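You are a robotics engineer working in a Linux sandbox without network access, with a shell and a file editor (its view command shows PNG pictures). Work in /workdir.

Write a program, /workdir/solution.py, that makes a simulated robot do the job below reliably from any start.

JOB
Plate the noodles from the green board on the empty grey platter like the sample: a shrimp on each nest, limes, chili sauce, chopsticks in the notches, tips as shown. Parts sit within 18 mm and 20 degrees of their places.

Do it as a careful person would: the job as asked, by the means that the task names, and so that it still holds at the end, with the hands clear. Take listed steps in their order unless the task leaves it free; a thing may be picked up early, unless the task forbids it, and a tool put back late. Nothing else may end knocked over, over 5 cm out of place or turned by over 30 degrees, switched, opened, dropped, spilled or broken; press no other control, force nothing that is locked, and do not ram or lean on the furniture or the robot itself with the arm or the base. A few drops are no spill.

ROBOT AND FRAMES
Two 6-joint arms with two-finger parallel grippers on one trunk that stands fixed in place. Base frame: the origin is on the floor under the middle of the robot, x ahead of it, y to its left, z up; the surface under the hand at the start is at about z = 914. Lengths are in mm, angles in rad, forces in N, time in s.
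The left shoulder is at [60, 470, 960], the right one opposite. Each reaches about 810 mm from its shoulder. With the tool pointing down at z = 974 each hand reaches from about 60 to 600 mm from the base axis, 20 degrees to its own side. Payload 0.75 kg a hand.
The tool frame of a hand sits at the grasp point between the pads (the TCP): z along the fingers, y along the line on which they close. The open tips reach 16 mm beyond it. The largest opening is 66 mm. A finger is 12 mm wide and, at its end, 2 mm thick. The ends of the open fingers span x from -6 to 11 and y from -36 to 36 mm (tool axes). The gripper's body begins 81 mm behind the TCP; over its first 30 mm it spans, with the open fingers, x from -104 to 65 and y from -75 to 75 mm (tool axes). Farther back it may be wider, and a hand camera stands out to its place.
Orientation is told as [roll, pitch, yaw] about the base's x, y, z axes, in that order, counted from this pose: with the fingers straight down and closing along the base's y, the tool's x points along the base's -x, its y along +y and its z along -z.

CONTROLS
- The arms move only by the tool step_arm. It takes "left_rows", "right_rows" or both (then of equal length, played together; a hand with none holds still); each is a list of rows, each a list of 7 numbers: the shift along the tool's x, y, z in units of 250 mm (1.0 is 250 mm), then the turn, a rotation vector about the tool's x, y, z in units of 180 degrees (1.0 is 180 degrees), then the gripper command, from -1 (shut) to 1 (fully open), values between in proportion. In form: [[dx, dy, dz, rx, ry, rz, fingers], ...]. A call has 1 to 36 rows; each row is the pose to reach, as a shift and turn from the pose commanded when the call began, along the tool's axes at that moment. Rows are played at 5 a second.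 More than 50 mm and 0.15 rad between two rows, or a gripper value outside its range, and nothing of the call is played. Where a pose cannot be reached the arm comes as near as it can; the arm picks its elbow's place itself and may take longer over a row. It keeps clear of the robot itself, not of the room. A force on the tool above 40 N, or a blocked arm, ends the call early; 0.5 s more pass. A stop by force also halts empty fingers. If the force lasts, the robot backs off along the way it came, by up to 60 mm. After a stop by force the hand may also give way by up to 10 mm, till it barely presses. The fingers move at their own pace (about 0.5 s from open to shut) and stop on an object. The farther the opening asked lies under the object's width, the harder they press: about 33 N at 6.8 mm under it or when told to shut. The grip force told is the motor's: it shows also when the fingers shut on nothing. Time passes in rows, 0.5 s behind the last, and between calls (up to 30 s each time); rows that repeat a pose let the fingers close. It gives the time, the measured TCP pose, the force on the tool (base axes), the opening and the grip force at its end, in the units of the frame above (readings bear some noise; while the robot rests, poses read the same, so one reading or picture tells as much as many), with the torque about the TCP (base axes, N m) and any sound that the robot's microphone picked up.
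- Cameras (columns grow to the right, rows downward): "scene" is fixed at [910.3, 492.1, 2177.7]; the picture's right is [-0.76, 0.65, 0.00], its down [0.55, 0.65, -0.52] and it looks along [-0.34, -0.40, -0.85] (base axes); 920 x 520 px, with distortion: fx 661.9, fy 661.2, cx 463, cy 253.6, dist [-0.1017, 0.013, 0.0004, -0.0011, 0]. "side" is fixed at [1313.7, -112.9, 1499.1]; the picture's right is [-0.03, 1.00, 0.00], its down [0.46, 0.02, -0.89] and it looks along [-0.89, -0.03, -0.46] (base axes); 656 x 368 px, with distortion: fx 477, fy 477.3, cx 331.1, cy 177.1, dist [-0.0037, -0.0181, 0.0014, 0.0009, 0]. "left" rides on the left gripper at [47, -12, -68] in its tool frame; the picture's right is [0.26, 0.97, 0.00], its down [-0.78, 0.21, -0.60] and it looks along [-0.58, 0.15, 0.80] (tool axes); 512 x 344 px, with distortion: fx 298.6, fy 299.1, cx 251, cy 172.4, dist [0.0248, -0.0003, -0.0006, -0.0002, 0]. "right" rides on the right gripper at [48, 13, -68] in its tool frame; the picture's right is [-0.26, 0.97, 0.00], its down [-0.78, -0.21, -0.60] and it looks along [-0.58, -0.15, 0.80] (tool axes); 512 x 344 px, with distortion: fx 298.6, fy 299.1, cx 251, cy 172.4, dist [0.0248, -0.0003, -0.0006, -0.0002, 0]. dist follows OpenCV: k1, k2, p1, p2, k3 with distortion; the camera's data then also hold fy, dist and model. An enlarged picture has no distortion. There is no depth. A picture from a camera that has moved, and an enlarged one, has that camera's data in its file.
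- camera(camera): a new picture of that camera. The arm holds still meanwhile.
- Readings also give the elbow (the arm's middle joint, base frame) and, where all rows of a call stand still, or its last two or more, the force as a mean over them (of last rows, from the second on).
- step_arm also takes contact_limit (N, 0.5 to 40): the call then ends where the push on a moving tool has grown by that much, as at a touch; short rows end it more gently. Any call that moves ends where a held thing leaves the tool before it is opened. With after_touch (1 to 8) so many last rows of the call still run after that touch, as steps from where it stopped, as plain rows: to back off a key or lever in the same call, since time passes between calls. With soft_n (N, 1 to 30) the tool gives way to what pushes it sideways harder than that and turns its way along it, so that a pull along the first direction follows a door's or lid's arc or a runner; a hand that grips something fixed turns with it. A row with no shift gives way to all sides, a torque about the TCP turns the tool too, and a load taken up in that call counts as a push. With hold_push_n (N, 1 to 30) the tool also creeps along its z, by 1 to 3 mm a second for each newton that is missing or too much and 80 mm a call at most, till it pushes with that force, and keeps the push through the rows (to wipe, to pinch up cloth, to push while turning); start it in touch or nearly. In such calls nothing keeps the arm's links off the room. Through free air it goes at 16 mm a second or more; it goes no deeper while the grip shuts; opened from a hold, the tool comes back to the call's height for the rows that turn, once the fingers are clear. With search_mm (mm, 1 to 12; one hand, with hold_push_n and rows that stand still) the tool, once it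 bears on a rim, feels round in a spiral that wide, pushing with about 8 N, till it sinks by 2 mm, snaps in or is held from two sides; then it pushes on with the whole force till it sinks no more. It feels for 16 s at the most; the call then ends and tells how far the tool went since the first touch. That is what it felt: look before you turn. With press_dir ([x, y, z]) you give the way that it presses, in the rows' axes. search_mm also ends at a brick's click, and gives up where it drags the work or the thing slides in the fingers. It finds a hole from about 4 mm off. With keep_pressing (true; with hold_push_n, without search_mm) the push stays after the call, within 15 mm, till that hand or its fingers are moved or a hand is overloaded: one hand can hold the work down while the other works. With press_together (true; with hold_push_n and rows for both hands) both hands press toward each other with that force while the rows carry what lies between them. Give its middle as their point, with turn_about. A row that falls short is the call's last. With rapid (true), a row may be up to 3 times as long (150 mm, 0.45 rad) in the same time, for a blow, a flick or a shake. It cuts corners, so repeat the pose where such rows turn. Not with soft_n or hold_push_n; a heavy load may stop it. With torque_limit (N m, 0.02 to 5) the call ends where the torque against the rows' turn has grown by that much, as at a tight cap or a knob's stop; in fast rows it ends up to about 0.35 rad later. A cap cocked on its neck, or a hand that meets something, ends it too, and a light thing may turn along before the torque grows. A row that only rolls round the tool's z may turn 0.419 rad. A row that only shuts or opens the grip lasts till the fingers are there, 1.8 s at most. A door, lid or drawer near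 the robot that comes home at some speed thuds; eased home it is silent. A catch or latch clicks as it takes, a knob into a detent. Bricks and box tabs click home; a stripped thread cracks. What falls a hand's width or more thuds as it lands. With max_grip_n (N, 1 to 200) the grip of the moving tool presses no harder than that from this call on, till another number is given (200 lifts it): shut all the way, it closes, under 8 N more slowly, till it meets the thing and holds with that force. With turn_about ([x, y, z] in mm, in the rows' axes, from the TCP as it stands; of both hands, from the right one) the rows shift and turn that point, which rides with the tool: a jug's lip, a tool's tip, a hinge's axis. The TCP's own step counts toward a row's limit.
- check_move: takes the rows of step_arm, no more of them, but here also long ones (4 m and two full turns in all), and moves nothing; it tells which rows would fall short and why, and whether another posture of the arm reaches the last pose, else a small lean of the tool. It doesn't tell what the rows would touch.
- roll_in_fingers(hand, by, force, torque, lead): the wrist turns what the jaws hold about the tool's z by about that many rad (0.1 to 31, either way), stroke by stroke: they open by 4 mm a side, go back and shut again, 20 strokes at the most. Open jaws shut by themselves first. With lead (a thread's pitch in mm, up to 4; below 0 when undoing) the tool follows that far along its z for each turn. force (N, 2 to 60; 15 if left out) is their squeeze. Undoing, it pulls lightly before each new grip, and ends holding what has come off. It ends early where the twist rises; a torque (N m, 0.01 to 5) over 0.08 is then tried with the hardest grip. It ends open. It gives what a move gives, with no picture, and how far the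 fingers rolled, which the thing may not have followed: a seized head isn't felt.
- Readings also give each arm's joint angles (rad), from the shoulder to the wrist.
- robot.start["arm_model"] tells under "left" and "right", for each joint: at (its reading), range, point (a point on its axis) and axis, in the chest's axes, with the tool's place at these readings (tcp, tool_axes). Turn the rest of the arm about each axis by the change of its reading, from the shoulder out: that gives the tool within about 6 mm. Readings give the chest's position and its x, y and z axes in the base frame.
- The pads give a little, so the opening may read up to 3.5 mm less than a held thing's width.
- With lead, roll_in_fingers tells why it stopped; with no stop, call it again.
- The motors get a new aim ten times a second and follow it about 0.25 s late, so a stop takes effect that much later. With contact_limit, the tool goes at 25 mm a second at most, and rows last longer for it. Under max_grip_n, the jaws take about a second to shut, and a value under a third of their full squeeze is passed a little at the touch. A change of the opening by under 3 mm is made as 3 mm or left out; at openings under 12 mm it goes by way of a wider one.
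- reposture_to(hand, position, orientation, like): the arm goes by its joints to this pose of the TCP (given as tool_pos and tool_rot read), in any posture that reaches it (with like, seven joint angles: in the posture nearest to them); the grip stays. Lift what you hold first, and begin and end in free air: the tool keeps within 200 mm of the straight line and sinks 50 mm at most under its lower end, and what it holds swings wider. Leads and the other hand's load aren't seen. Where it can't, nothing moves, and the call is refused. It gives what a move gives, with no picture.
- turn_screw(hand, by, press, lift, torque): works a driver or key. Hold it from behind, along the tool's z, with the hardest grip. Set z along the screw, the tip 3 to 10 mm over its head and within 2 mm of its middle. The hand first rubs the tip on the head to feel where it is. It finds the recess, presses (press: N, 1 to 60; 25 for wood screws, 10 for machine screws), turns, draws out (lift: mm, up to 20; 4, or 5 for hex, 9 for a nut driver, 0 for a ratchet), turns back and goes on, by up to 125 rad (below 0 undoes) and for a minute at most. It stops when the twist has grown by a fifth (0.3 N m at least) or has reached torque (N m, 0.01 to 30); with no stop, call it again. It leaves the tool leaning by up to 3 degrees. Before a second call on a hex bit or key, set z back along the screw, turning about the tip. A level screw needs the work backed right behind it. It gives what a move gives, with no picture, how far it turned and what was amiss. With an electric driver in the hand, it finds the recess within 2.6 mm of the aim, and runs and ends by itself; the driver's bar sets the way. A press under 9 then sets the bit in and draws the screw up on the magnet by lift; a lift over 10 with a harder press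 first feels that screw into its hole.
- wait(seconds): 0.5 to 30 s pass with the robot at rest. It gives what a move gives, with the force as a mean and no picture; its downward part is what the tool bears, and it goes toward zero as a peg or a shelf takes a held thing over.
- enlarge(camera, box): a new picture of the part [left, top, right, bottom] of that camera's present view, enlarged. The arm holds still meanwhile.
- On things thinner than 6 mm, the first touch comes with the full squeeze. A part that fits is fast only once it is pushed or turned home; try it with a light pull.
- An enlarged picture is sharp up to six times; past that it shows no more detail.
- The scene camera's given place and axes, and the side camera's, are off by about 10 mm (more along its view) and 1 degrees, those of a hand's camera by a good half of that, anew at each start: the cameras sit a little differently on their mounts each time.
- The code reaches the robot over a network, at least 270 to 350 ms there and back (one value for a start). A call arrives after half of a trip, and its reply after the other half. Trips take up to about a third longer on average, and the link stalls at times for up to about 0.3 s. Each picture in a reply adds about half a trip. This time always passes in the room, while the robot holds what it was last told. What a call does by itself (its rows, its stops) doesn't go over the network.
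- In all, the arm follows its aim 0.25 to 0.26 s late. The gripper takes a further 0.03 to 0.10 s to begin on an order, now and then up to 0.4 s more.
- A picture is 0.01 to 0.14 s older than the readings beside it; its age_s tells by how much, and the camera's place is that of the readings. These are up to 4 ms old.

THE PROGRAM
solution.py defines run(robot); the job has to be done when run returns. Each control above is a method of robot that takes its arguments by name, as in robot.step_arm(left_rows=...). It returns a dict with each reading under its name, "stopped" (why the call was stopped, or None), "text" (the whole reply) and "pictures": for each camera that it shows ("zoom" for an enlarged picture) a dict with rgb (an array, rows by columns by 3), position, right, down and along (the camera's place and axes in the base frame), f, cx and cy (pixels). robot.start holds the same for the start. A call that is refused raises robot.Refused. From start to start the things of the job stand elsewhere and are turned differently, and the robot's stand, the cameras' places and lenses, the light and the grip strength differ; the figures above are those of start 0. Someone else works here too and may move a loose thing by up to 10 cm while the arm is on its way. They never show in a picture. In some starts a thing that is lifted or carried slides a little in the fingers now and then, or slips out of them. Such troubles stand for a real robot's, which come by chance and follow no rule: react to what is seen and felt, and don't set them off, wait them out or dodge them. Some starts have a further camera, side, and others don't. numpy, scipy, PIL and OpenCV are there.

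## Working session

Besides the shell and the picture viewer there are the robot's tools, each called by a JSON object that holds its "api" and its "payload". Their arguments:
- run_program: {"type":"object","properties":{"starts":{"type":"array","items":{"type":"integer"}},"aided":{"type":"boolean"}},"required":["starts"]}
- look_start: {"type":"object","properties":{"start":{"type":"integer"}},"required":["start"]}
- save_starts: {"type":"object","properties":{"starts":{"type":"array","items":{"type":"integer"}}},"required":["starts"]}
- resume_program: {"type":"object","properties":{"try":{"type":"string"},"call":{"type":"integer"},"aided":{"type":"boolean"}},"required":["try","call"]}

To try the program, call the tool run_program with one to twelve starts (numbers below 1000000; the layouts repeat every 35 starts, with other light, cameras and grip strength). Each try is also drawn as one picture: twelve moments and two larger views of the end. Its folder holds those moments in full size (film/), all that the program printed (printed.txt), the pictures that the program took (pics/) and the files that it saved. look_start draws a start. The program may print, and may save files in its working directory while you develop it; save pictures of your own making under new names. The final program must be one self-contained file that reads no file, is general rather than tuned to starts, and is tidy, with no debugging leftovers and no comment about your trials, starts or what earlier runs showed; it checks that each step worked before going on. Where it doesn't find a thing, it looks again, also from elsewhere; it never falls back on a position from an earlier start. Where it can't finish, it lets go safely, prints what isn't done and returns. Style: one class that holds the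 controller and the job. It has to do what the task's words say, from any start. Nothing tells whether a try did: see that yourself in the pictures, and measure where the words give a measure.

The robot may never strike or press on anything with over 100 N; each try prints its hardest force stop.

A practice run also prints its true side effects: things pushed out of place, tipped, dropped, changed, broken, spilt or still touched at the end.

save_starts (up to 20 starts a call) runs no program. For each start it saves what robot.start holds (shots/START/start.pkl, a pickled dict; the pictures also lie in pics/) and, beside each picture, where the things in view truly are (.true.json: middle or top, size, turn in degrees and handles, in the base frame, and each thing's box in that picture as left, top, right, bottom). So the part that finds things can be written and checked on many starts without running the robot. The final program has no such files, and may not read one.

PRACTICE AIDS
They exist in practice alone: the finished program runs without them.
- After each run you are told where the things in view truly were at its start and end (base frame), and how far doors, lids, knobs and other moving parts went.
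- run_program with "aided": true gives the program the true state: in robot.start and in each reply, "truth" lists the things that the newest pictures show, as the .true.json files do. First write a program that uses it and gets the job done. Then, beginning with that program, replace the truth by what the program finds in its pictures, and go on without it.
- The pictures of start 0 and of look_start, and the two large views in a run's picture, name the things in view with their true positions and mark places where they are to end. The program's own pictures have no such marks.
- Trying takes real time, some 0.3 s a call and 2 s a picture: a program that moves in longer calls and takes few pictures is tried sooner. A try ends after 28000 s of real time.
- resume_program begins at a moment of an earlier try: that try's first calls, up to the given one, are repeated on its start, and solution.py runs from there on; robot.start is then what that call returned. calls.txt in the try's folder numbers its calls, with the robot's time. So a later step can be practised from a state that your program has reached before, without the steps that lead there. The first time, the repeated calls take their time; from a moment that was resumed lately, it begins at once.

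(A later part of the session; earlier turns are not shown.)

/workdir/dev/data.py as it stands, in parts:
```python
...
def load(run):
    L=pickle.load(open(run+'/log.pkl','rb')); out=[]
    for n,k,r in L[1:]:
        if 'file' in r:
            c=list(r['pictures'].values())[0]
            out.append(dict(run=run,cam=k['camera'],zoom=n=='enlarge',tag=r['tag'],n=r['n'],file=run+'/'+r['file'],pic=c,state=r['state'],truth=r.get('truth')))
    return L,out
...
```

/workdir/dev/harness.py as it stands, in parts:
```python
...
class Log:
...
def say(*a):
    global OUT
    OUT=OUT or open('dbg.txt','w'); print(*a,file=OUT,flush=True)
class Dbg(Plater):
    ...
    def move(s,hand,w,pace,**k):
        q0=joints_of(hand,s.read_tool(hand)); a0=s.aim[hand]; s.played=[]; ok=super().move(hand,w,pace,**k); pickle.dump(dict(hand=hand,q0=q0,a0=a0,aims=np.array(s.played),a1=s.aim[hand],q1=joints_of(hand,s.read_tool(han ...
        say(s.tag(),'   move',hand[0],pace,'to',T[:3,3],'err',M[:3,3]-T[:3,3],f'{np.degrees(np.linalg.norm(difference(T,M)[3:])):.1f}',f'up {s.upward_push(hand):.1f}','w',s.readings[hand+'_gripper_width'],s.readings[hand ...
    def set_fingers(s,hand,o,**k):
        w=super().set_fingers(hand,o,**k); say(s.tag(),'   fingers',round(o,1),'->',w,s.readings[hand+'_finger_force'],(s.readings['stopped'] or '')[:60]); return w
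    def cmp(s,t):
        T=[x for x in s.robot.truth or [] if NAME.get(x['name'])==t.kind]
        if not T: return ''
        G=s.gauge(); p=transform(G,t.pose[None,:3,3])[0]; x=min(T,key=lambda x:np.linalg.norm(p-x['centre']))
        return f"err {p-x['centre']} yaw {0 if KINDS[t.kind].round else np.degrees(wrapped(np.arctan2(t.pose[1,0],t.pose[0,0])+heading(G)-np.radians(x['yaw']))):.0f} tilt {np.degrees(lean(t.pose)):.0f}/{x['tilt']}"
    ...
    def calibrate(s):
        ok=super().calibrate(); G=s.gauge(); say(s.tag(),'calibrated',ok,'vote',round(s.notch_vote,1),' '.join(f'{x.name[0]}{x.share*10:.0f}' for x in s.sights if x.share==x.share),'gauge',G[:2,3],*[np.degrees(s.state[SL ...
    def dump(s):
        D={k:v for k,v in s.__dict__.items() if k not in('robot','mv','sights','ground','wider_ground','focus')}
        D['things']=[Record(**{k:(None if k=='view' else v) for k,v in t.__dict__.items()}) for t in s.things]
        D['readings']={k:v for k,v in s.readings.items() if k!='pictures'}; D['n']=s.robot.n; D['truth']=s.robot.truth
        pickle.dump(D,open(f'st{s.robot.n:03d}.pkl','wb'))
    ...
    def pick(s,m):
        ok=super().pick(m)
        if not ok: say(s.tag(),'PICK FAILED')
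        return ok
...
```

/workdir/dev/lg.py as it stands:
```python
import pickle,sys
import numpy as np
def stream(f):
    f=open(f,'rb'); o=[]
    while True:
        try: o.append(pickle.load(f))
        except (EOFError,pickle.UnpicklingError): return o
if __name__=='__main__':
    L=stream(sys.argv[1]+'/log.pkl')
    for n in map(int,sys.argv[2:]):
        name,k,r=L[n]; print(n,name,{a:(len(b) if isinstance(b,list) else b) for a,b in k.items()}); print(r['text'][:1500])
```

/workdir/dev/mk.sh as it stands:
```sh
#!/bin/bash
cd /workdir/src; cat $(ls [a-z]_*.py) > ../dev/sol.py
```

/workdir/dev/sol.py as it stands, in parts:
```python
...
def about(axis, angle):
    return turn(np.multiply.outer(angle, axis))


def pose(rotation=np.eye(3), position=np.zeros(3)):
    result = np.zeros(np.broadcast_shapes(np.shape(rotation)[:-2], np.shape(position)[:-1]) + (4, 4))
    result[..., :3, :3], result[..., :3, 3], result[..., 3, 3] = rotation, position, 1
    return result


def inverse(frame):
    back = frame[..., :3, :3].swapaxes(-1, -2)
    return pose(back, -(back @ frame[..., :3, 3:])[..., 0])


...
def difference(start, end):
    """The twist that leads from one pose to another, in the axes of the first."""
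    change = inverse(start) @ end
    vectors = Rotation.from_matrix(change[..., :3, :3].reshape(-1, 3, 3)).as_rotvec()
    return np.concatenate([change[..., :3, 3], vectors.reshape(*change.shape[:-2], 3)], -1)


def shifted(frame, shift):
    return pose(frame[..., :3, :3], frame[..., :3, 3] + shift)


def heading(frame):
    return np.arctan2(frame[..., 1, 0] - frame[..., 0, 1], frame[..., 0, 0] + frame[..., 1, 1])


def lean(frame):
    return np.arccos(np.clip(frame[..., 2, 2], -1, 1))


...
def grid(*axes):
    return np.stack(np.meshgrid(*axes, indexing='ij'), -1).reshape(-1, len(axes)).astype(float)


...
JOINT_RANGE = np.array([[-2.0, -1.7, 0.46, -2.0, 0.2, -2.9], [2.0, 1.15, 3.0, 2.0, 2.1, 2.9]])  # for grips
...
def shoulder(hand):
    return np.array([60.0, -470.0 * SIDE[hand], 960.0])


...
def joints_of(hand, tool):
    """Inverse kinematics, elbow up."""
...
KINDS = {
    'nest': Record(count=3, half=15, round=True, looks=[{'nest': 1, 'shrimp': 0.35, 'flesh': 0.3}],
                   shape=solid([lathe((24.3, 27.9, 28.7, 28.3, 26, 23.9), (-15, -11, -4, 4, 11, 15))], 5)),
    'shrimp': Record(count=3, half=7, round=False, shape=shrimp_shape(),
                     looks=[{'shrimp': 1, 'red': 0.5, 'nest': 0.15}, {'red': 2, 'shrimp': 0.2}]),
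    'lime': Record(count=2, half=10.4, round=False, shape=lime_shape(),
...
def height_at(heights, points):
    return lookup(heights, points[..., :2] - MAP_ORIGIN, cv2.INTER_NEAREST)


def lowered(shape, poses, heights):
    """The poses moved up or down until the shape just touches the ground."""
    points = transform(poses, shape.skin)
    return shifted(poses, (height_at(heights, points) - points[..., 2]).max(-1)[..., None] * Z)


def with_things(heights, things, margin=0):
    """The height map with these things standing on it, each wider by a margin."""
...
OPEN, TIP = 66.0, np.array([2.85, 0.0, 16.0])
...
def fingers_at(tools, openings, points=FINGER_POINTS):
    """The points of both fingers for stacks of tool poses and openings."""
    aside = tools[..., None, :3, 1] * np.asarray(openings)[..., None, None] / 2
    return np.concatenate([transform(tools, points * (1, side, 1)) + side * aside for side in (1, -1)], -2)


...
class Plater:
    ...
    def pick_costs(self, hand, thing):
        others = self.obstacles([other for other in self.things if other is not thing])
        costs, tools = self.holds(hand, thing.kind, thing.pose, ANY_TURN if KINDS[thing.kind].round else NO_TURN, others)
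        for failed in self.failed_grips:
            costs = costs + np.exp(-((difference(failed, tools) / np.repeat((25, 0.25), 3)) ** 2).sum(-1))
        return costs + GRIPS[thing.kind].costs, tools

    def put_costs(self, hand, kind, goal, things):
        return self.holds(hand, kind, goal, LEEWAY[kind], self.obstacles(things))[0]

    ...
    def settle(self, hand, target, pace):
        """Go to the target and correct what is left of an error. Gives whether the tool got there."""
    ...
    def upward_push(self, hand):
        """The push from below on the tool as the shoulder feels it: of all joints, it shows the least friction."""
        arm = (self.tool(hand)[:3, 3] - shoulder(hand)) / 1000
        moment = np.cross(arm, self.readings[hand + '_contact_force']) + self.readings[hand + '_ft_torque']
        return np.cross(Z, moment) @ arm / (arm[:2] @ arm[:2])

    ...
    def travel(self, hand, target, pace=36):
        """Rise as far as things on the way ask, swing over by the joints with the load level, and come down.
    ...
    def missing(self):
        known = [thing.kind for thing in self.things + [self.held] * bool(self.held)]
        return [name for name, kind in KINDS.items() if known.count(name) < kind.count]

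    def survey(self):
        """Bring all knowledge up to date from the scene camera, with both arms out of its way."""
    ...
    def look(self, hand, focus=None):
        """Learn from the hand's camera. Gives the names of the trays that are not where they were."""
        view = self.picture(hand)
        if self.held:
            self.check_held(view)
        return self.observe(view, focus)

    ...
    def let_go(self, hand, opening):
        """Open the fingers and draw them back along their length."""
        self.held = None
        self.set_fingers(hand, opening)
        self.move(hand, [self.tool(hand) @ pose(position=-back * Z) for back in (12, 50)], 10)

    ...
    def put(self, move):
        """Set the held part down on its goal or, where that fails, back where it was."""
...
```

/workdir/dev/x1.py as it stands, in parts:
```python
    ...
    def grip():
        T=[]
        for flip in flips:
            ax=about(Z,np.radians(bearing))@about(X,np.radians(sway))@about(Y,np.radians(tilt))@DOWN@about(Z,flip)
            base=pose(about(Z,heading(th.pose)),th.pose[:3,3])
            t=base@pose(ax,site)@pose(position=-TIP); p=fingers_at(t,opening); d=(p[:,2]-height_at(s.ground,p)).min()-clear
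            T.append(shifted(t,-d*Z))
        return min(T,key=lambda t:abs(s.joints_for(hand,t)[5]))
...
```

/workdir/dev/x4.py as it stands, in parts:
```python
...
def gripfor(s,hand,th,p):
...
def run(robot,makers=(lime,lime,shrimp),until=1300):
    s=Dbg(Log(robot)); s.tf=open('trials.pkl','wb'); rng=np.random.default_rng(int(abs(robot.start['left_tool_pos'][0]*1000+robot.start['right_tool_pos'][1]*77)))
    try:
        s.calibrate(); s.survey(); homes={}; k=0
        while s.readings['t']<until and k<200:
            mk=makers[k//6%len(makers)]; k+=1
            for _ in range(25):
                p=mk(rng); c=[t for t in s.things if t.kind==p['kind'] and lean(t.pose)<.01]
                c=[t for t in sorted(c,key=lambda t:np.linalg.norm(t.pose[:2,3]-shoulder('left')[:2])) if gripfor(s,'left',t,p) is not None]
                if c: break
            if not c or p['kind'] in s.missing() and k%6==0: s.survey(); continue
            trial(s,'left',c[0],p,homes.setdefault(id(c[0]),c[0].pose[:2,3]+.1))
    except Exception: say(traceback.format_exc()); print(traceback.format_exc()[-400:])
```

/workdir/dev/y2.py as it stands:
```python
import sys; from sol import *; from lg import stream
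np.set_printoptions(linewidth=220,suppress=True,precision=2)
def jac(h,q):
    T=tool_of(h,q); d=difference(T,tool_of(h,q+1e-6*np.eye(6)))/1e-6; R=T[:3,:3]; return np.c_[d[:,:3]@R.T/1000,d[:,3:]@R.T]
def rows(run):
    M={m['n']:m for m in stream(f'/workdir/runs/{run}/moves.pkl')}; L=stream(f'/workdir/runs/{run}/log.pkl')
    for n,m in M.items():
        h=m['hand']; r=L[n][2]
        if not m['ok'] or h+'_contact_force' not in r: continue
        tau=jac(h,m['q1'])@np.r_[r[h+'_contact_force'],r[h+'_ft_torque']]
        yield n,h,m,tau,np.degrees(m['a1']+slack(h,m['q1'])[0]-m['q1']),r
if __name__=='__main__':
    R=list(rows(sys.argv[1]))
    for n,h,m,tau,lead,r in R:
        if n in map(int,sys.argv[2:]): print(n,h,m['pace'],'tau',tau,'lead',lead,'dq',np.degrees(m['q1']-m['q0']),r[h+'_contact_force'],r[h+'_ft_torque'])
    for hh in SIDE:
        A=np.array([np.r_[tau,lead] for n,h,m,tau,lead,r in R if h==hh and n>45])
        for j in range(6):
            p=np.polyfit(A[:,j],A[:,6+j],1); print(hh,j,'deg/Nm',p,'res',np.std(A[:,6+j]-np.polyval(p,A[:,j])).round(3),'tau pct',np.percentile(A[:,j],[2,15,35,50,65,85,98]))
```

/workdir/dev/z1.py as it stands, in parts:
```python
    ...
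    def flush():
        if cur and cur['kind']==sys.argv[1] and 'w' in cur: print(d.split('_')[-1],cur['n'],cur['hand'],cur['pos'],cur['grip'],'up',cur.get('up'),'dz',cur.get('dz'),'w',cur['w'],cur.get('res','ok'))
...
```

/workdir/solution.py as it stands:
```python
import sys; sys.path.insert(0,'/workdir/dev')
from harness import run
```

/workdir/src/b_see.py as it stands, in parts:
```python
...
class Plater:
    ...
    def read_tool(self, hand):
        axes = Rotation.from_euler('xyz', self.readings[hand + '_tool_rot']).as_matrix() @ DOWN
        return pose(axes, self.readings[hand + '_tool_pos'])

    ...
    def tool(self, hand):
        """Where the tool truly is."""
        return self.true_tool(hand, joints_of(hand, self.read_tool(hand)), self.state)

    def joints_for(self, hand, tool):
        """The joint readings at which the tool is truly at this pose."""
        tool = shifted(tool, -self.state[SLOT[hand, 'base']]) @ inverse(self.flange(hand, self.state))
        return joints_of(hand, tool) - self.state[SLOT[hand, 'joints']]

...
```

```bash
cd /workdir
cat > dev/x5.py <<'E'
"""wide random grip trials on one lime at an easy spot"""
from harness import *
from x4 import gripfor
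import re
def trial(s,hand,th,p,home,rng):
    s.focus=th; s.grip[hand]=2*p['opening']/OPEN-1; g=gripfor(s,hand,th,p)
    if not s.travel(hand,g@pose(position=-48*Z)): return
    s.look(hand,th)
    if not any(t is th for t in s.things) or lean(th.pose)>.01: return
    g=gripfor(s,hand,th,p)
    if g is None: return
    start=th.pose.copy()
    s.move(hand,[g@pose(position=-36*Z)],8); s.settle(hand,shifted(g,2*Z),6)
    for depth in (1.5,3,4.5,6):
        s.move(hand,[shifted(g,-depth*Z)],3,touching=True)
        if s.upward_push(hand)>3.5: break
    if p['over']: s.move(hand,[shifted(g,-(depth+p['over'])*Z)],3,touching=True)
    q=fingers_at(s.tool(hand),p['opening']); r=dict(p,hand=hand,cl=(q[:,2]-height_at(s.ground,q)).min(),rel=inverse(start)@s.tool(hand),want=inverse(start)@g,up=s.upward_push(hand),n=s.robot.n,start=start)
    ws=[s.set_fingers(hand,0,max_grip_n=p['force'])]; T0=s.tool(hand); r['f']=s.readings[hand+'_finger_force']; r['up2']=s.upward_push(hand); r['rel2']=inverse(start)@T0
    s.things=[t for t in s.things if t is not th]; s.held=th; th.in_hand=ih=inverse(T0)@th.pose; th.width=ws[0]
    ok=ws[0]>5 and s.move(hand,[shifted(T0,9*Z)],3); ws.append(s.readings[hand+'_gripper_width']); res=0
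    if ok and ws[-1]>5:
        res=1; ok=s.move(hand,[shifted(T0,16*Z)]+[shifted(T0,(a,b,16)) for a,b in((0,7),(0,-7),(7,0),(-7,0))*3]+[shifted(T0,16*Z)]*4,24); ws.append(s.readings[hand+'_gripper_width'])
    if ok and ws[-1]>5:
        res=2; s.look(hand); r['turn']=difference(ih,th.in_hand); r['truth']=s.cmp(th)
        new=pose(about(Z,rng.uniform(-.6,.6))@start[:3,:3],np.append(home,start[2,3])); T=new@inverse(th.in_hand if np.linalg.norm(r['turn'][3:])<.5 else ih)
        q=fingers_at(T,ws[0]); T=shifted(T,(1.5-(q[:,2]-height_at(s.ground,q)).min())*Z)
        j=s.joints_for(hand,T)
        if not((j>JOINT_RANGE[0])&(j<JOINT_RANGE[1])).all() or abs(j[5]-joints_of(hand,s.read_tool(hand))[5])>1.5: T,new=shifted(T0,.5*Z),start
        s.move(hand,[shifted(T,16*Z)],15); s.move(hand,[shifted(T,6*Z),T],4,touching=True); start=new
    r.update(res=res,ws=ws); pickle.dump(r,s.tf); s.tf.flush(); say('TRIAL',{k:v for k,v in r.items() if np.ndim(v)<2})
    th.pose=start; s.things.append(th); s.let_go(hand,p['opening'])
    if res<2: s.look(hand,th)
def lime(rng):
    p=dict(kind='lime',clear=1.3,over=rng.choice([0,3]),force=rng.choice([3.5,6,9,14]),tilt=round(rng.uniform(-45,45)))
    if rng.random()<.5: return dict(p,site=(0,1,-9),bearing=0,sway=round(rng.uniform(-22,6)),opening=35,width=21.5)
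    return dict(p,site=(0,round(rng.uniform(-11,2),1),-9),bearing=90,sway=0,opening=66,width=52)
def run(robot,maker=lime,until=1700,trial=trial):
    s=Dbg(Log(robot)); s.tf=open('trials.pkl','wb'); rng=np.random.default_rng(int(abs(robot.start['left_tool_pos'][0]*1000+robot.start['right_tool_pos'][1]*77)))
    try:
        s.calibrate(); s.survey(); hand='left'
        spots=grid(np.arange(300,520,10),np.arange(150,600,10),(0,)); d=np.linalg.norm((spots-shoulder(hand))[:,:2],axis=1)
        occ=with_things(s.ground,s.things); ring=np.array([about(Z,a)@X*r for a in np.linspace(0,6.28,16) for r in(15,30,45,60)])
        flat=np.ptp(height_at(occ,spots[:,None]+ring),axis=1); best=np.argmin(flat*10+abs(d-370)); home=spots[best,:2]; say('HOME',home,flat[best],d[best])
        for k in range(8):
            L=[t for t in s.things if t.kind=='lime']
            if min(np.linalg.norm(t.pose[:2,3]-home) for t in L)<30: break
            M=[Record(thing=t,hand=hand,goal=lowered(KINDS['lime'].shape,pose(t.pose[:3,:3],np.append(home,0)),s.ground)) for t in L]
            m=min(M,key=lambda m:(s.pick_costs(hand,m.thing)[0]+s.put_costs(hand,'lime',m.goal,[t for t in s.things if t is not m.thing])).min())
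            if s.pick(m): s.put(m)
            s.survey()
        k=0
        while s.readings['t']<until and k<250:
            k+=1
            for _ in range(25):
                p=maker(rng); c=[t for t in s.things if t.kind==p['kind'] and lean(t.pose)<.01]
                c=[t for t in sorted(c,key=lambda t:np.linalg.norm(t.pose[:2,3]-home))[:1+(_>15)] if gripfor(s,hand,t,p) is not None]
                if c: break
            if not c or p['kind'] in s.missing() and k%6==0: s.survey(); continue
            trial(s,hand,c[0],p,home if np.linalg.norm(c[0].pose[:2,3]-home)<50 else c[0].pose[:2,3],rng)
    except Exception: say(traceback.format_exc()); print(traceback.format_exc()[-400:])
E
cat solution.py; sed -i 's/from harness import run/from x5 import run/' solution.py; bash dev/mk.sh; cd dev; python -c "import x5"; python - <<'E'
import json,glob
for f in ['/workdir/shots/12/pics/000_scene.true.json']:
    import os
    if not os.path.exists(f): f=glob.glob('/workdir/shots/12/**/*scene*true.json',recursive=True)[0]
    for x in json.load(open(f)) if isinstance(json.load(open(f)),list) else json.load(open(f))['things']:
        if 'lime' in x['name'] or 'board' in x['name']: print(x)
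E
```

```text
import sys; sys.path.insert(0,'/workdir/dev')
from harness import run
{'name': 'lime wedge', 'centre': [505.0, 128.0, 934.0], 'size': [54.0, 24.0, 21.0], 'yaw': 143.0, 'tilt': 0, 'foot_top_z': [924.0, 945.0], 'box': [601, 241, 618, 266]}
{'name': 'lime wedge', 'centre': [421.0, 149.0, 934.0], 'size': [54.0, 24.0, 21.0], 'yaw': 5.0, 'tilt': 0, 'foot_top_z': [924.0, 945.0], 'box': [567, 213, 594, 235]}
{'name': 'garnish board', 'centre': [411.0, 272.0, 926.0], 'size': [340.0, 250.0, 24.0], 'yaw': -85.0, 'tilt': 0, 'foot_top_z': [914.0, 938.0], 'box': [515, 140, 737, 277]}
```

{"api": "run_program", "payload": {"starts": [12,47,82,117,152,187,11,8,9,46,43,44], "aided": true}}

```text
start 12: the program ran to its end; ended at 1710 s after 842 calls; force stops 0; side effects: none; picture: runs/021_start12/film.png
truly, at the start (base frame, mm): oblong platter middle [496.0, -69.0, 923.0], turned 21.0 degrees; noodle nest middle [532.0, 464.0, 935.0], turned 143.0 degrees; noodle nest middle [487.0, 295.0, 939.0], turned -85.0 degrees; noodle nest middle [553.0, 209.0, 936.0], turned -66.0 degrees; jumbo shrimp middle [431.0, 459.0, 924.0], turned 144.0 degrees; jumbo shrimp middle [408.0, 307.0, 931.0], turned -15.0 degrees; jumbo shrimp middle [407.0, 203.0, 931.0], turned -88.0 degrees; lime wedge middle [505.0, 128.0, 934.0], turned 143.0 degrees; lime wedge middle [421.0, 149.0, 934.0], turned 5.0 degrees; chili sauce dish middle [351.0, 142.0, 935.0], turned -85.0 degrees; red chopstick middle [353.0, 303.0, 942.0], turned -175.0 degrees; red chopstick middle [318.0, 300.0, 942.0], turned -175.0 degrees; garnish board middle [411.0, 272.0, 926.0], turned -85.0 degrees; sample dish middle [466.0, -397.0, 966.0], turned -91.0 degrees
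truly, at the end (base frame, mm): oblong platter middle [496.0, -69.0, 923.0], turned 21.0 degrees; noodle nest middle [533.0, 463.0, 935.0], turned 144.0 degrees; noodle nest middle [480.0, 294.0, 939.0], turned -88.0 degrees; noodle nest middle [551.0, 208.0, 934.0], turned -64.0 degrees; jumbo shrimp middle [432.0, 458.0, 924.0], turned 145.0 degrees; jumbo shrimp middle [401.0, 310.0, 931.0], turned -18.0 degrees; jumbo shrimp middle [397.0, 206.0, 931.0], turned -91.0 degrees; lime wedge middle [416.0, 591.0, 924.0], turned 11.0 degrees; lime wedge middle [460.0, 97.0, 931.0], turned 15.0 degrees; chili sauce dish middle [340.0, 147.0, 935.0], turned -87.0 degrees; red chopstick middle [346.0, 308.0, 942.0], turned -178.0 degrees; red chopstick middle [310.0, 307.0, 942.0], turned -178.0 degrees; garnish board middle [402.0, 275.0, 926.0], turned -88.0 degrees; sample dish middle [466.0, -397.0, 966.0], turned -91.0 degrees

start 47: the program ran to its end; ended at 1707 s after 821 calls; force stops 0; side effects: none; picture: runs/021_start47/film.png
truly, at the start (base frame, mm): oblong platter middle [496.0, -69.0, 923.0], turned 21.0 degrees; noodle nest middle [532.0, 464.0, 935.0], turned 143.0 degrees; noodle nest middle [487.0, 295.0, 939.0], turned -85.0 degrees; noodle nest middle [553.0, 208.0, 936.0], turned -66.0 degrees; jumbo shrimp middle [431.0, 458.0, 924.0], turned 144.0 degrees; jumbo shrimp middle [408.0, 307.0, 931.0], turned -15.0 degrees; jumbo shrimp middle [407.0, 203.0, 931.0], turned -88.0 degrees; lime wedge middle [505.0, 127.0, 934.0], turned 143.0 degrees; lime wedge middle [421.0, 149.0, 934.0], turned 5.0 degrees; chili sauce dish middle [351.0, 142.0, 935.0], turned -85.0 degrees; red chopstick middle [353.0, 303.0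, 942.0], turned -175.0 degrees; red chopstick middle [318.0, 300.0, 942.0], turned -175.0 degrees; garnish board middle [411.0, 272.0, 926.0], turned -85.0 degrees; sample dish middle [466.0, -397.0, 966.0], turned -91.0 degrees
truly, at the end (base frame, mm): oblong platter middle [496.0, -69.0, 923.0], turned 21.0 degrees; noodle nest middle [532.0, 463.0, 934.0], turned 143.0 degrees; noodle nest middle [477.0, 295.0, 939.0], turned -88.0 degrees; noodle nest middle [551.0, 208.0, 934.0], turned -65.0 degrees; jumbo shrimp middle [431.0, 459.0, 924.0], turned 144.0 degrees; jumbo shrimp middle [399.0, 311.0, 931.0], turned -18.0 degrees; jumbo shrimp middle [393.0, 206.0, 931.0], turned -92.0 degrees; lime wedge middle [413.0, 590.0, 924.0], turned 131.0 degrees; lime wedge middle [444.0, 173.0, 934.0], turned 29.0 degrees; chili sauce dish middle [335.0, 148.0, 935.0], turned -88.0 degrees; red chopstick middle [344.0, 309.0, 942.0], turned -178.0 degrees; red chopstick middle [308.0, 308.0, 942.0], turned -178.0 degrees; garnish board middle [399.0, 276.0, 926.0], turned -89.0 degrees; cabbage shred middle [848.0, 482.0, 921.0]; cabbage shred middle [859.0, 523.0, 921.0]; sample dish middle [466.0, -397.0, 966.0], turned -91.0 degrees

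start 82: the program ran to its end; ended at 1725 s after 828 calls; force stops 0; side effects: none; picture: runs/021_start82/film.png
truly, at the start (base frame, mm): oblong platter middle [496.0, -69.0, 923.0], turned 21.0 degrees; noodle nest middle [532.0, 464.0, 935.0], turned 143.0 degrees; noodle nest middle [487.0, 295.0, 939.0], turned -85.0 degrees; noodle nest middle [553.0, 208.0, 936.0], turned -66.0 degrees; jumbo shrimp middle [431.0, 458.0, 924.0], turned 144.0 degrees; jumbo shrimp middle [408.0, 307.0, 931.0], turned -15.0 degrees; jumbo shrimp middle [407.0, 203.0, 931.0], turned -88.0 degrees; lime wedge middle [505.0, 127.0, 934.0], turned 143.0 degrees; lime wedge middle [421.0, 149.0, 934.0], turned 5.0 degrees; chili sauce dish middle [351.0, 142.0, 935.0], turned -85.0 degrees; red chopstick middle [353.0, 303.0, 942.0], turned -175.0 degrees; red chopstick middle [318.0, 300.0, 942.0], turned -175.0 degrees; garnish board middle [411.0, 272.0, 926.0], turned -85.0 degrees; sample dish middle [466.0, -397.0, 966.0], turned -91.0 degrees
truly, at the end (base frame, mm): oblong platter middle [496.0, -69.0, 923.0], turned 21.0 degrees; noodle nest middle [533.0, 464.0, 935.0], turned 144.0 degrees; noodle nest middle [489.0, 294.0, 939.0], turned -85.0 degrees; noodle nest middle [555.0, 208.0, 936.0], turned -65.0 degrees; jumbo shrimp middle [431.0, 458.0, 924.0], turned 143.0 degrees; jumbo shrimp middle [410.0, 305.0, 931.0], turned -15.0 degrees; jumbo shrimp middle [409.0, 201.0, 931.0], turned -88.0 degrees; lime wedge middle [416.0, 590.0, 924.0], turned -21.0 degrees; lime wedge middle [459.0, 133.0, 934.0], turned 62.0 degrees; chili sauce dish middle [353.0, 140.0, 935.0], turned -85.0 degrees; red chopstick middle [355.0,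 301.0, 942.0], turned -175.0 degrees; red chopstick middle [319.0, 298.0, 942.0], turned -175.0 degrees; garnish board middle [413.0, 270.0, 926.0], turned -85.0 degrees; vegetable mixing bowl middle [868.0, 500.0, 966.0], turned -90.0 degrees; sample dish middle [466.0, -397.0, 966.0], turned -91.0 degrees

start 117: the program ran to its end; ended at 1702 s after 836 calls; force stops 0; side effects: none; picture: runs/021_start117/film.png
truly, at the start (base frame, mm): oblong platter middle [496.0, -69.0, 923.0], turned 21.0 degrees; noodle nest middle [532.0, 464.0, 935.0], turned 143.0 degrees; noodle nest middle [487.0, 295.0, 939.0], turned -85.0 degrees; noodle nest middle [553.0, 208.0, 936.0], turned -66.0 degrees; jumbo shrimp middle [431.0, 458.0, 924.0], turned 144.0 degrees; jumbo shrimp middle [408.0, 307.0, 931.0], turned -15.0 degrees; jumbo shrimp middle [407.0, 203.0, 931.0], turned -88.0 degrees; lime wedge middle [505.0, 127.0, 934.0], turned 143.0 degrees; lime wedge middle [421.0, 149.0, 934.0], turned 5.0 degrees; chili sauce dish middle [351.0, 142.0, 935.0], turned -85.0 degrees; red chopstick middle [353.0, 303.0, 942.0], turned -175.0 degrees; red chopstick middle [318.0, 300.0, 942.0], turned -175.0 degrees; garnish board middle [411.0, 272.0, 926.0], turned -85.0 degrees; sample dish middle [466.0, -397.0, 966.0], turned -91.0 degrees
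truly, at the end (base frame, mm): oblong platter middle [496.0, -69.0, 923.0], turned 21.0 degrees; noodle nest middle [533.0, 467.0, 935.0], turned 137.0 degrees; noodle nest middle [485.0, 300.0, 939.0], turned -86.0 degrees; noodle nest middle [559.0, 210.0, 934.0], turned -72.0 degrees; jumbo shrimp middle [427.0, 472.0, 921.0], turned 152.0 degrees; jumbo shrimp middle [406.0, 312.0, 931.0], turned -15.0 degrees; jumbo shrimp middle [405.0, 208.0, 931.0], turned -89.0 degrees; lime wedge middle [433.0, 595.0, 924.0], turned 92.0 degrees; lime wedge middle [471.0, 160.0, 934.0], turned 129.0 degrees; chili sauce dish middle [347.0, 149.0, 935.0], turned -86.0 degrees; red chopstick middle [351.0, 309.0, 942.0], turned -176.0 degrees; red chopstick middle [315.0, 306.0, 942.0], turned -176.0 degrees; garnish board middle [408.0, 278.0, 926.0], turned -86.0 degrees; sample dish middle [466.0, -397.0, 966.0], turned -91.0 degrees

start 152: the program ran to its end; ended at 1703 s after 843 calls; force stops 0; side effects: none; picture: runs/021_start152/film.png
truly, at the start (base frame, mm): oblong platter middle [496.0, -69.0, 923.0], turned 21.0 degrees; noodle nest middle [532.0, 464.0, 935.0], turned 143.0 degrees; noodle nest middle [487.0, 295.0, 939.0], turned -85.0 degrees; noodle nest middle [553.0, 209.0, 936.0], turned -66.0 degrees; jumbo shrimp middle [431.0, 459.0, 924.0], turned 144.0 degrees; jumbo shrimp middle [408.0, 307.0, 931.0], turned -15.0 degrees; jumbo shrimp middle [407.0, 203.0, 931.0], turned -88.0 degrees; lime wedge middle [505.0, 128.0, 934.0], turned 143.0 degrees; lime wedge middle [421.0, 149.0, 934.0], turned 5.0 degrees; chili sauce dish middle [351.0, 142.0, 935.0], turned -85.0 degrees; red chopstick middle [353.0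, 303.0, 942.0], turned -175.0 degrees; red chopstick middle [318.0, 300.0, 942.0], turned -175.0 degrees; garnish board middle [411.0, 272.0, 926.0], turned -85.0 degrees; sample dish middle [466.0, -397.0, 966.0], turned -91.0 degrees
truly, at the end (base frame, mm): oblong platter middle [496.0, -69.0, 923.0], turned 21.0 degrees; noodle nest middle [533.0, 464.0, 935.0], turned 144.0 degrees; noodle nest middle [484.0, 295.0, 939.0], turned -87.0 degrees; noodle nest middle [552.0, 208.0, 935.0], turned -65.0 degrees; jumbo shrimp middle [431.0, 459.0, 924.0], turned 144.0 degrees; jumbo shrimp middle [405.0, 308.0, 931.0], turned -17.0 degrees; jumbo shrimp middle [346.0, 209.0, 931.0], turned -98.0 degrees; lime wedge middle [424.0, 574.0, 924.0], turned -10.0 degrees; lime wedge middle [380.0, 192.0, 934.0], turned 120.0 degrees; chili sauce dish middle [346.0, 144.0, 935.0], turned -86.0 degrees; red chopstick middle [348.0, 304.0, 942.0], turned -179.0 degrees; red chopstick middle [315.0, 302.0, 942.0], turned -176.0 degrees; garnish board middle [407.0, 273.0, 926.0], turned -87.0 degrees; sample dish middle [466.0, -397.0, 966.0], turned -91.0 degrees

start 187: the program ran to its end; ended at 1649 s after 847 calls; force stops 0; side effects: none; picture: runs/021_start187/film.png
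truly, at the start (base frame, mm): oblong platter middle [496.0, -69.0, 923.0], turned 21.0 degrees; noodle nest middle [532.0, 464.0, 935.0], turned 143.0 degrees; noodle nest middle [487.0, 295.0, 939.0], turned -85.0 degrees; noodle nest middle [553.0, 209.0, 936.0], turned -66.0 degrees; jumbo shrimp middle [431.0, 459.0, 924.0], turned 144.0 degrees; jumbo shrimp middle [408.0, 307.0, 931.0], turned -15.0 degrees; jumbo shrimp middle [407.0, 203.0, 931.0], turned -88.0 degrees; lime wedge middle [505.0, 128.0, 934.0], turned 143.0 degrees; lime wedge middle [421.0, 149.0, 934.0], turned 5.0 degrees; chili sauce dish middle [351.0, 142.0, 935.0], turned -85.0 degrees; red chopstick middle [353.0, 303.0, 942.0], turned -175.0 degrees; red chopstick middle [318.0, 300.0, 942.0], turned -175.0 degrees; garnish board middle [411.0, 272.0, 926.0], turned -85.0 degrees; sample dish middle [466.0, -397.0, 966.0], turned -91.0 degrees
truly, at the end (base frame, mm): oblong platter middle [496.0, -69.0, 923.0], turned 21.0 degrees; noodle nest middle [534.0, 466.0, 935.0], turned 142.0 degrees; noodle nest middle [492.0, 298.0, 939.0], turned -84.0 degrees; noodle nest middle [566.0, 213.0, 935.0], turned -65.0 degrees; jumbo shrimp middle [431.0, 459.0, 924.0], turned 145.0 degrees; jumbo shrimp middle [413.0, 308.0, 931.0], turned -14.0 degrees; jumbo shrimp middle [500.0, 222.0, 931.0], turned -69.0 degrees; lime wedge middle [394.0, 552.0, 924.0], turned 40.0 degrees; lime wedge middle [418.0, 98.0, 933.0], turned -45.0 degrees; chili sauce dish middle [351.0, 138.0, 935.0], turned -83.0 degrees; red chopstick middle [358.0, 302.0, 942.0], turned -174.0 degrees; red chopstick middle [322.0, 299.0, 942.0], turned -174.0 degrees; sample dish middle [466.0, -397.0, 966.0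], turned -91.0 degrees

start 11: the program ran to its end; ended at 1725 s after 871 calls; force stops 0; side effects: none; picture: runs/021_start11/film.png
truly, at the start (base frame, mm): oblong platter middle [454.0, -148.0, 923.0], turned 5.0 degrees; noodle nest middle [574.0, 316.0, 939.0], turned 38.0 degrees; noodle nest middle [555.0, 207.0, 939.0], turned 170.0 degrees; noodle nest middle [525.0, 130.0, 939.0], turned -92.0 degrees; jumbo shrimp middle [435.0, 167.0, 931.0], turned 2.0 degrees; jumbo shrimp middle [450.0, 238.0, 931.0], turned -22.0 degrees; jumbo shrimp middle [332.0, 72.0, 931.0], turned -76.0 degrees; lime wedge middle [389.0, 75.0, 934.0], turned 92.0 degrees; lime wedge middle [547.0, 13.0, 930.0], turned 112.0 degrees; chili sauce dish middle [458.0, 21.0, 932.0], turned -91.0 degrees; red chopstick middle [395.0, 239.0, 942.0], turned 178.0 degrees; red chopstick middle [359.0, 240.0, 942.0], turned 178.0 degrees; garnish board middle [449.0, 203.0, 926.0], turned -92.0 degrees; sample dish middle [441.0, -563.0, 966.0], turned -88.0 degrees
truly, at the end (base frame, mm): oblong platter middle [454.0, -148.0, 923.0], turned 5.0 degrees; noodle nest middle [574.0, 316.0, 939.0], turned 38.0 degrees; noodle nest middle [555.0, 207.0, 939.0], turned 170.0 degrees; noodle nest middle [525.0, 130.0, 939.0], turned -92.0 degrees; jumbo shrimp middle [435.0, 167.0, 931.0], turned 2.0 degrees; jumbo shrimp middle [450.0, 238.0, 931.0], turned -22.0 degrees; jumbo shrimp middle [332.0, 72.0, 931.0], turned -76.0 degrees; lime wedge middle [341.0, 656.0, 924.0], turned 174.0 degrees; lime wedge middle [548.0, 13.0, 930.0], turned 112.0 degrees; chili sauce dish middle [458.0, 21.0, 932.0], turned -91.0 degrees; red chopstick middle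 [395.0, 239.0, 942.0], turned 178.0 degrees; red chopstick middle [359.0, 240.0, 942.0], turned 178.0 degrees; sample dish middle [441.0, -563.0, 966.0], turned -88.0 degrees

start 8: the program ran to its end; ended at 1709 s after 802 calls; force stops 0; side effects: none; picture: runs/021_start8/film.png
truly, at the start (base frame, mm): oblong platter middle [486.0, -209.0, 923.0], turned 10.0 degrees; noodle nest middle [500.0, 329.0, 939.0], turned -82.0 degrees; noodle nest middle [556.0, 259.0, 939.0], turned 105.0 degrees; noodle nest middle [524.0, 154.0, 939.0], turned -82.0 degrees; jumbo shrimp middle [421.0, 352.0, 931.0], turned 99.0 degrees; jumbo shrimp middle [432.0, 249.0, 931.0], turned -12.0 degrees; jumbo shrimp middle [333.0, 79.0, 931.0], turned -80.0 degrees; lime wedge middle [559.0, 348.0, 929.0], turned -85.0 degrees; lime wedge middle [523.0, 75.0, 934.0], turned -153.0 degrees; chili sauce dish middle [407.0, 93.0, 935.0], turned 93.0 degrees; red chopstick middle [378.0, 241.0, 942.0], turned -172.0 degrees; red chopstick middle [342.0, 236.0, 942.0], turned -172.0 degrees
truly, at the end (base frame, mm): oblong platter middle [486.0, -209.0, 923.0], turned 10.0 degrees; noodle nest middle [500.0, 329.0, 939.0], turned -82.0 degrees; noodle nest middle [556.0, 259.0, 939.0], turned 105.0 degrees; noodle nest middle [524.0, 154.0, 939.0], turned -82.0 degrees; jumbo shrimp middle [421.0, 352.0, 931.0], turned 99.0 degrees; jumbo shrimp middle [432.0, 249.0, 931.0], turned -12.0 degrees; jumbo shrimp middle [333.0, 79.0, 931.0], turned -80.0 degrees; lime wedge middle [559.0, 348.0, 929.0], turned -85.0 degrees; lime wedge middle [414.0, 599.0, 924.0], turned 152.0 degrees; chili sauce dish middle [407.0, 93.0, 935.0], turned 93.0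 degrees; red chopstick middle [378.0, 241.0, 942.0], turned -172.0 degrees; red chopstick middle [342.0, 236.0, 942.0], turned -172.0 degrees; sample dish middle [468.0, -551.0, 966.0], turned -86.0 degrees; garnish board middle [437.0, 214.0, 926.0], turned -82.0 degrees

start 9: the program ran to its end; ended at 1710 s after 820 calls; force stops 0; side effects: none; picture: runs/021_start9/film.png
truly, at the start (base frame, mm): oblong platter middle [533.0, -147.0, 923.0], turned -32.0 degrees; noodle nest middle [594.0, 429.0, 935.0], turned 32.0 degrees; noodle nest middle [594.0, 267.0, 935.0], turned 82.0 degrees; noodle nest middle [584.0, 186.0, 938.0], turned -12.0 degrees; jumbo shrimp middle [453.0, 366.0, 931.0], turned -90.0 degrees; jumbo shrimp middle [558.0, 341.0, 931.0], turned 96.0 degrees; jumbo shrimp middle [467.0, 194.0, 931.0], turned -75.0 degrees; lime wedge middle [589.0, 118.0, 931.0], turned -156.0 degrees; lime wedge middle [451.0, 97.0, 934.0], turned -40.0 degrees; chili sauce dish middle [383.0, 131.0, 935.0], turned -90.0 degrees; red chopstick middle [398.0, 291.0, 942.0], turned -180.0 degrees; red chopstick middle [362.0, 291.0, 942.0], turned -180.0 degrees; garnish board middle [453.0, 256.0, 926.0], turned -90.0 degrees
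truly, at the end (base frame, mm): oblong platter middle [533.0, -147.0, 923.0], turned -32.0 degrees; noodle nest middle [594.0, 430.0, 935.0], turned 32.0 degrees; noodle nest middle [594.0, 267.0, 935.0], turned 82.0 degrees; noodle nest middle [584.0, 186.0, 938.0], turned -12.0 degrees; jumbo shrimp middle [453.0, 366.0, 931.0], turned -90.0 degrees; jumbo shrimp middle [558.0, 341.0, 931.0], turned 96.0 degrees; jumbo shrimp middle [467.0, 194.0, 931.0], turned -75.0 degrees; lime wedge middle [589.0, 118.0, 931.0], turned -155.0 degrees; lime wedge middle [426.0, 561.0, 924.0], turned 40.0 degrees; chili sauce dish middle [383.0, 131.0, 935.0], turned -90.0 degrees; red chopstick middle [398.0, 291.0, 942.0], turned -180.0 degrees; red chopstick middle [362.0, 291.0, 942.0], turned -180.0 degrees; garnish board middle [453.0, 256.0, 926.0], turned -90.0 degrees; sample dish middle [523.0, -522.0, 966.0], turned -101.0 degrees

start 46: the program did not end by itself; ended at 118 s after 40 calls; force stops 0; side effects: none; picture: runs/021_start46/film.png
truly, at the start (base frame, mm): oblong platter middle [454.0, -148.0, 923.0], turned 5.0 degrees; noodle nest middle [574.0, 316.0, 939.0], turned 38.0 degrees; noodle nest middle [555.0, 207.0, 939.0], turned 170.0 degrees; noodle nest middle [525.0, 130.0, 939.0], turned -92.0 degrees; jumbo shrimp middle [435.0, 167.0, 931.0], turned 2.0 degrees; jumbo shrimp middle [450.0, 238.0, 931.0], turned -22.0 degrees; jumbo shrimp middle [332.0, 72.0, 931.0], turned -76.0 degrees; lime wedge middle [389.0, 75.0, 934.0], turned 92.0 degrees; lime wedge middle [547.0, 13.0, 930.0], turned 112.0 degrees; chili sauce dish middle [458.0, 21.0, 932.0], turned -91.0 degrees; red chopstick middle [395.0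, 239.0, 942.0], turned 178.0 degrees; red chopstick middle [359.0, 240.0, 942.0], turned 178.0 degrees; garnish board middle [449.0, 203.0, 926.0], turned -92.0 degrees
truly, at the end (base frame, mm): oblong platter middle [454.0, -148.0, 923.0], turned 5.0 degrees; noodle nest middle [574.0, 316.0, 939.0], turned 38.0 degrees; noodle nest middle [555.0, 207.0, 939.0], turned 170.0 degrees; noodle nest middle [525.0, 130.0, 939.0], turned -92.0 degrees; jumbo shrimp middle [435.0, 167.0, 931.0], turned 2.0 degrees; jumbo shrimp middle [450.0, 238.0, 931.0], turned -22.0 degrees; jumbo shrimp middle [332.0, 72.0, 931.0], turned -76.0 degrees; lime wedge middle [389.0, 75.0, 934.0], turned 92.0 degrees; lime wedge middle [547.0, 13.0, 930.0], turned 112.0 degrees; chili sauce dish middle [458.0, 21.0, 932.0], turned -91.0 degrees; red chopstick middle [395.0, 239.0, 942.0], turned 178.0 degrees; red chopstick middle [359.0, 240.0, 942.0], turned 178.0 degrees; sample dish middle [441.0, -563.0, 966.0], turned -88.0 degrees

start 43: the program ran to its end; ended at 1714 s after 836 calls; force stops 0; side effects: none; picture: runs/021_start43/film.png
truly, at the start (base frame, mm): oblong platter middle [486.0, -209.0, 923.0], turned 10.0 degrees; noodle nest middle [500.0, 329.0, 939.0], turned -82.0 degrees; noodle nest middle [556.0, 259.0, 939.0], turned 105.0 degrees; noodle nest middle [524.0, 155.0, 939.0], turned -82.0 degrees; jumbo shrimp middle [421.0, 352.0, 931.0], turned 99.0 degrees; jumbo shrimp middle [432.0, 249.0, 931.0], turned -12.0 degrees; jumbo shrimp middle [333.0, 79.0, 931.0], turned -80.0 degrees; lime wedge middle [559.0, 348.0, 929.0], turned -85.0 degrees; lime wedge middle [523.0, 75.0, 934.0], turned -153.0 degrees; chili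 sauce dish middle [407.0, 93.0, 935.0], turned 93.0 degrees; red chopstick middle [378.0, 241.0, 942.0], turned -172.0 degrees; red chopstick middle [342.0, 236.0, 942.0], turned -172.0 degrees; garnish board middle [437.0, 214.0, 926.0], turned -82.0 degrees
truly, at the end (base frame, mm): oblong platter middle [486.0, -209.0, 923.0], turned 10.0 degrees; noodle nest middle [500.0, 329.0, 939.0], turned -82.0 degrees; noodle nest middle [556.0, 259.0, 939.0], turned 105.0 degrees; noodle nest middle [524.0, 155.0, 939.0], turned -82.0 degrees; jumbo shrimp middle [421.0, 352.0, 931.0], turned 99.0 degrees; jumbo shrimp middle [432.0, 249.0, 931.0], turned -12.0 degrees; jumbo shrimp middle [333.0, 79.0, 931.0], turned -80.0 degrees; lime wedge middle [559.0, 348.0, 929.0], turned -85.0 degrees; lime wedge middle [407.0, 593.0, 924.0], turned 106.0 degrees; chili sauce dish middle [407.0, 93.0, 935.0], turned 93.0 degrees; red chopstick middle [378.0, 241.0, 942.0], turned -172.0 degrees; red chopstick middle [342.0, 236.0, 942.0], turned -172.0 degrees; sample dish middle [468.0, -551.0, 966.0], turned -86.0 degrees; garnish board middle [437.0, 214.0, 926.0], turned -82.0 degrees

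start 44: the program ran to its end; ended at 15 s after 5 calls; force stops 0; side effects: none; picture: runs/021_start44/film.png
truly, at the start (base frame, mm): oblong platter middle [533.0, -147.0, 923.0], turned -32.0 degrees; noodle nest middle [594.0, 429.0, 935.0], turned 32.0 degrees; noodle nest middle [594.0, 268.0, 935.0], turned 82.0 degrees; noodle nest middle [584.0, 186.0, 938.0], turned -12.0 degrees; jumbo shrimp middle [453.0, 366.0, 931.0], turned -90.0 degrees; jumbo shrimp middle [558.0, 341.0, 931.0], turned 96.0 degrees; jumbo shrimp middle [467.0, 194.0, 931.0], turned -75.0 degrees; lime wedge middle [589.0, 118.0, 931.0], turned -156.0 degrees; lime wedge middle [451.0, 97.0, 934.0], turned -40.0 degrees; chili sauce dish middle [383.0, 131.0, 935.0], turned -90.0 degrees; red chopstick middle [398.0, 291.0, 942.0], turned -180.0 degrees; red chopstick middle [362.0, 291.0, 942.0], turned -180.0 degrees; garnish board middle [453.0, 256.0, 926.0], turned -90.0 degrees
truly, at the end (base frame, mm): oblong platter middle [533.0, -147.0, 923.0], turned -32.0 degrees; noodle nest middle [594.0, 429.0, 935.0], turned 32.0 degrees; noodle nest middle [594.0, 268.0, 935.0], turned 82.0 degrees; noodle nest middle [584.0, 186.0, 938.0], turned -12.0 degrees; jumbo shrimp middle [453.0, 366.0, 931.0], turned -90.0 degrees; jumbo shrimp middle [558.0, 341.0, 931.0], turned 96.0 degrees; jumbo shrimp middle [467.0, 194.0, 931.0], turned -75.0 degrees; lime wedge middle [589.0, 118.0, 931.0], turned -156.0 degrees; lime wedge middle [451.0, 97.0, 934.0], turned -40.0 degrees; chili sauce dish middle [383.0, 131.0, 935.0], turned -90.0 degrees; red chopstick middle [398.0, 291.0, 942.0], turned -180.0 degrees; red chopstick middle [362.0, 291.0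, 942.0], turned -180.0 degrees; sample dish middle [523.0, -522.0, 966.0], turned -101.0 degrees
ote',round(s.notch_vote,1),' '.join(f'{x.name[0]}{x.share*10:.0f}' for x in s.sights if x.share==x.share),'gauge',G[:2,3],*[np.degrees(s.state[SLOT[h,'joints']]) for h in SIDE]); return ok
                                                                                                                                                   ^^^^^^^^
AttributeError: 'Dbg' object has no attribute 'sights'
```

```bash
cd /workdir; cat > dev/z3.py <<'E'
import glob,sys
sys.path.insert(0,'/workdir/dev')
from lg import stream
from sol import *
import matplotlib; matplotlib.use('Agg'); import matplotlib.pyplot as plt
E
python -c "import matplotlib" 2>&1; tail -3 runs/021_start46/dbg.txt | cut -c1-200; tail -3 runs/021_start46/printed.txt; cat > dev/z3.py <<'E'
import glob,sys
sys.path.insert(0,'/workdir/dev')
from lg import stream
from sol import *
A=[]
for d in sorted(glob.glob('/workdir/runs/'+sys.argv[1]+'*')):
    T=stream(d+'/trials.pkl')
    for t in T: t['run']=d.split('start')[1]
    A+=T
    if T: print(T[0]['run'],len(T),'cross %.2f'%np.mean([t['res']==2 for t in T if t['bearing']==0]),'length %.2f'%np.mean([t['res']==2 for t in T if t['bearing']==90]), 'force ratio %.2f'%np.mean([t['f']/t['force'] for t in T]))
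def tab(T,name,f,edges):
    v=np.array([f(t) for t in T]); r=np.array([t['res']==2 for t in T]); print(name,' '.join(f'[{a}..{b}) {r[(v>=a)&(v<b)].mean():.2f}({((v>=a)&(v<b)).sum()})' for a,b in zip(edges,edges[1:]) if ((v>=a)&(v<b)).any()))
if __name__=='__main__':
  for b in (0,90):
    T=[t for t in A if t['bearing']==b]; print('bearing',b)
    tab(T,'force',lambda t:t['force'],[0,4,7,10,20]); tab(T,'over',lambda t:t['over'],[0,1,4]); tab(T,'tilt',lambda t:t['tilt'],range(-45,50,13))
    tab(T,'up',lambda t:t['up'],[-5,3.5,6,9,12,16,40]); tab(T,'yaw',lambda t:np.degrees(heading(t['start']))%180,range(0,181,20))
    if b==0: tab(T,'sway',lambda t:t['sway'],range(-22,9,3)); tab(T,'w',lambda t:t['ws'][0],[0,17,18,19,20,20.5,21,21.5,22,23,30])
    else: tab(T,'y',lambda t:t['site'][1],range(-11,4,2)); tab(T,'w',lambda t:t['ws'][0],[0,45,48,49,50,51,52,53,54,60])
E
python dev/z3.py 021
```

```text
Traceback (most recent call last):
  File "<string>", line 1, in <module>
    import matplotlib
ModuleNotFoundError: No module named 'matplotlib'
[37 108s]    move r 42 to [ 307.61  -67.75 1064.  ] err [ 0.19 -0.05  0.  ] 0.2 up 0.0 w 66.0 0.0   
[39 116s]    move r 42 to [ 250. -700. 1140.] err [-2.   0.2 -0.5] 0.3 up -1.9 w 66.0 0.0   
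[39 116s] calibrated True vote 2.9 p10 b8 p9 b8 p9 b7 p8 b8 p8 b6 b6 b7 b8 p9 b6 p9 b6 p9 b9 p7 b4 p10 p10 p10 p10 b6 gauge [0.62 2.67] [ 1.27 -0.1  -0.17 -4.53  1.58  3.14] [ 0.1  -0.11  0.02 -0.91  
11 62 cross 0.14 length 0.12 force ratio 0.81
117 55 cross 0.52 length 0.41 force ratio 0.86
12 55 cross 0.68 length 0.30 force ratio 0.80
152 62 cross 0.19 length 0.22 force ratio 0.83
187 26 cross 0.08 length 0.15 force ratio 1.10
43 63 cross 0.09 length 0.29 force ratio 0.81
47 56 cross 0.50 length 0.32 force ratio 0.77
8 60 cross 0.27 length 0.22 force ratio 0.86
82 58 cross 0.42 length 0.37 force ratio 0.85
9 50 cross 0.19 length 0.30 force ratio 0.84
bearing 0
force [0..4) 0.10(70) [4..7) 0.38(76) [7..10) 0.45(62) [10..20) 0.27(63)
over [0..1) 0.33(140) [1..4) 0.27(131)
tilt [-45..-32) 0.15(40) [-32..-19) 0.21(38) [-19..-6) 0.10(41) [-6..7) 0.32(38) [7..20) 0.56(39) [20..33) 0.33(39) [33..46) 0.44(36)
up [-5..3.5) 1.00(1) [3.5..6) 0.43(65) [6..9) 0.22(64) [9..12) 0.30(60) [12..16) 0.24(78) [16..40) 0.33(3)
yaw [0..20) 0.41(29) [20..40) 0.40(20) [40..60) 0.32(22) [60..80) 0.37(35) [80..100) 0.29(34) [100..120) 0.30(20) [120..140) 0.15(26) [140..160) 0.29(38) [160..180) 0.21(47)
sway [-22..-19) 0.19(27) [-19..-16) 0.21(29) [-16..-13) 0.36(33) [-13..-10) 0.28(18) [-10..-7) 0.49(39) [-7..-4) 0.44(27) [-4..-1) 0.18(39) [-1..2) 0.28(25) [2..5) 0.26(27) [5..8) 0.14(7)
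w [0..17) 0.12(8) [17..18) 0.26(19) [18..19) 0.23(48) [19..20) 0.40(57) [20..20.5) 0.58(24) [20.5..21) 0.33(27) [21..21.5) 0.33(18) [21.5..22) 0.29(24) [22..23) 0.19(27) [23..30) 0.00(8)
bearing 90
force [0..4) 0.09(64) [4..7) 0.19(77) [7..10) 0.44(70) [10..20) 0.38(65)
over [0..1) 0.30(145) [1..4) 0.25(131)
tilt [-45..-32) 0.34(29) [-32..-19) 0.33(46) [-19..-6) 0.20(40) [-6..7) 0.31(42) [7..20) 0.20(45) [20..33) 0.20(35) [33..46) 0.38(39)
up [-5..3.5) 1.00(1) [3.5..6) 0.36(67) [6..9) 0.33(61) [9..12) 0.18(72) [12..16) 0.26(69) [16..40) 0.17(6)
yaw [0..20) 0.25(36) [20..40) 0.35(26) [40..60) 0.28(32) [60..80) 0.36(36) [80..100) 0.38(21) [100..120) 0.22(27) [120..140) 0.31(29) [140..160) 0.18(39) [160..180) 0.23(30)
y [-11..-9) 0.11(45) [-9..-7) 0.14(35) [-7..-5) 0.21(42) [-5..-3) 0.24(50) [-3..-1) 0.51(39) [-1..1) 0.47(51) [1..3) 0.14(14)
w [0..45) 0.00(57) [45..48) 0.12(8) [48..49) 0.30(10) [49..50) 0.59(29) [50..51) 0.76(41) [51..52) 0.50(42) [52..53) 0.57(7) [54..60) 0.00(24)
```

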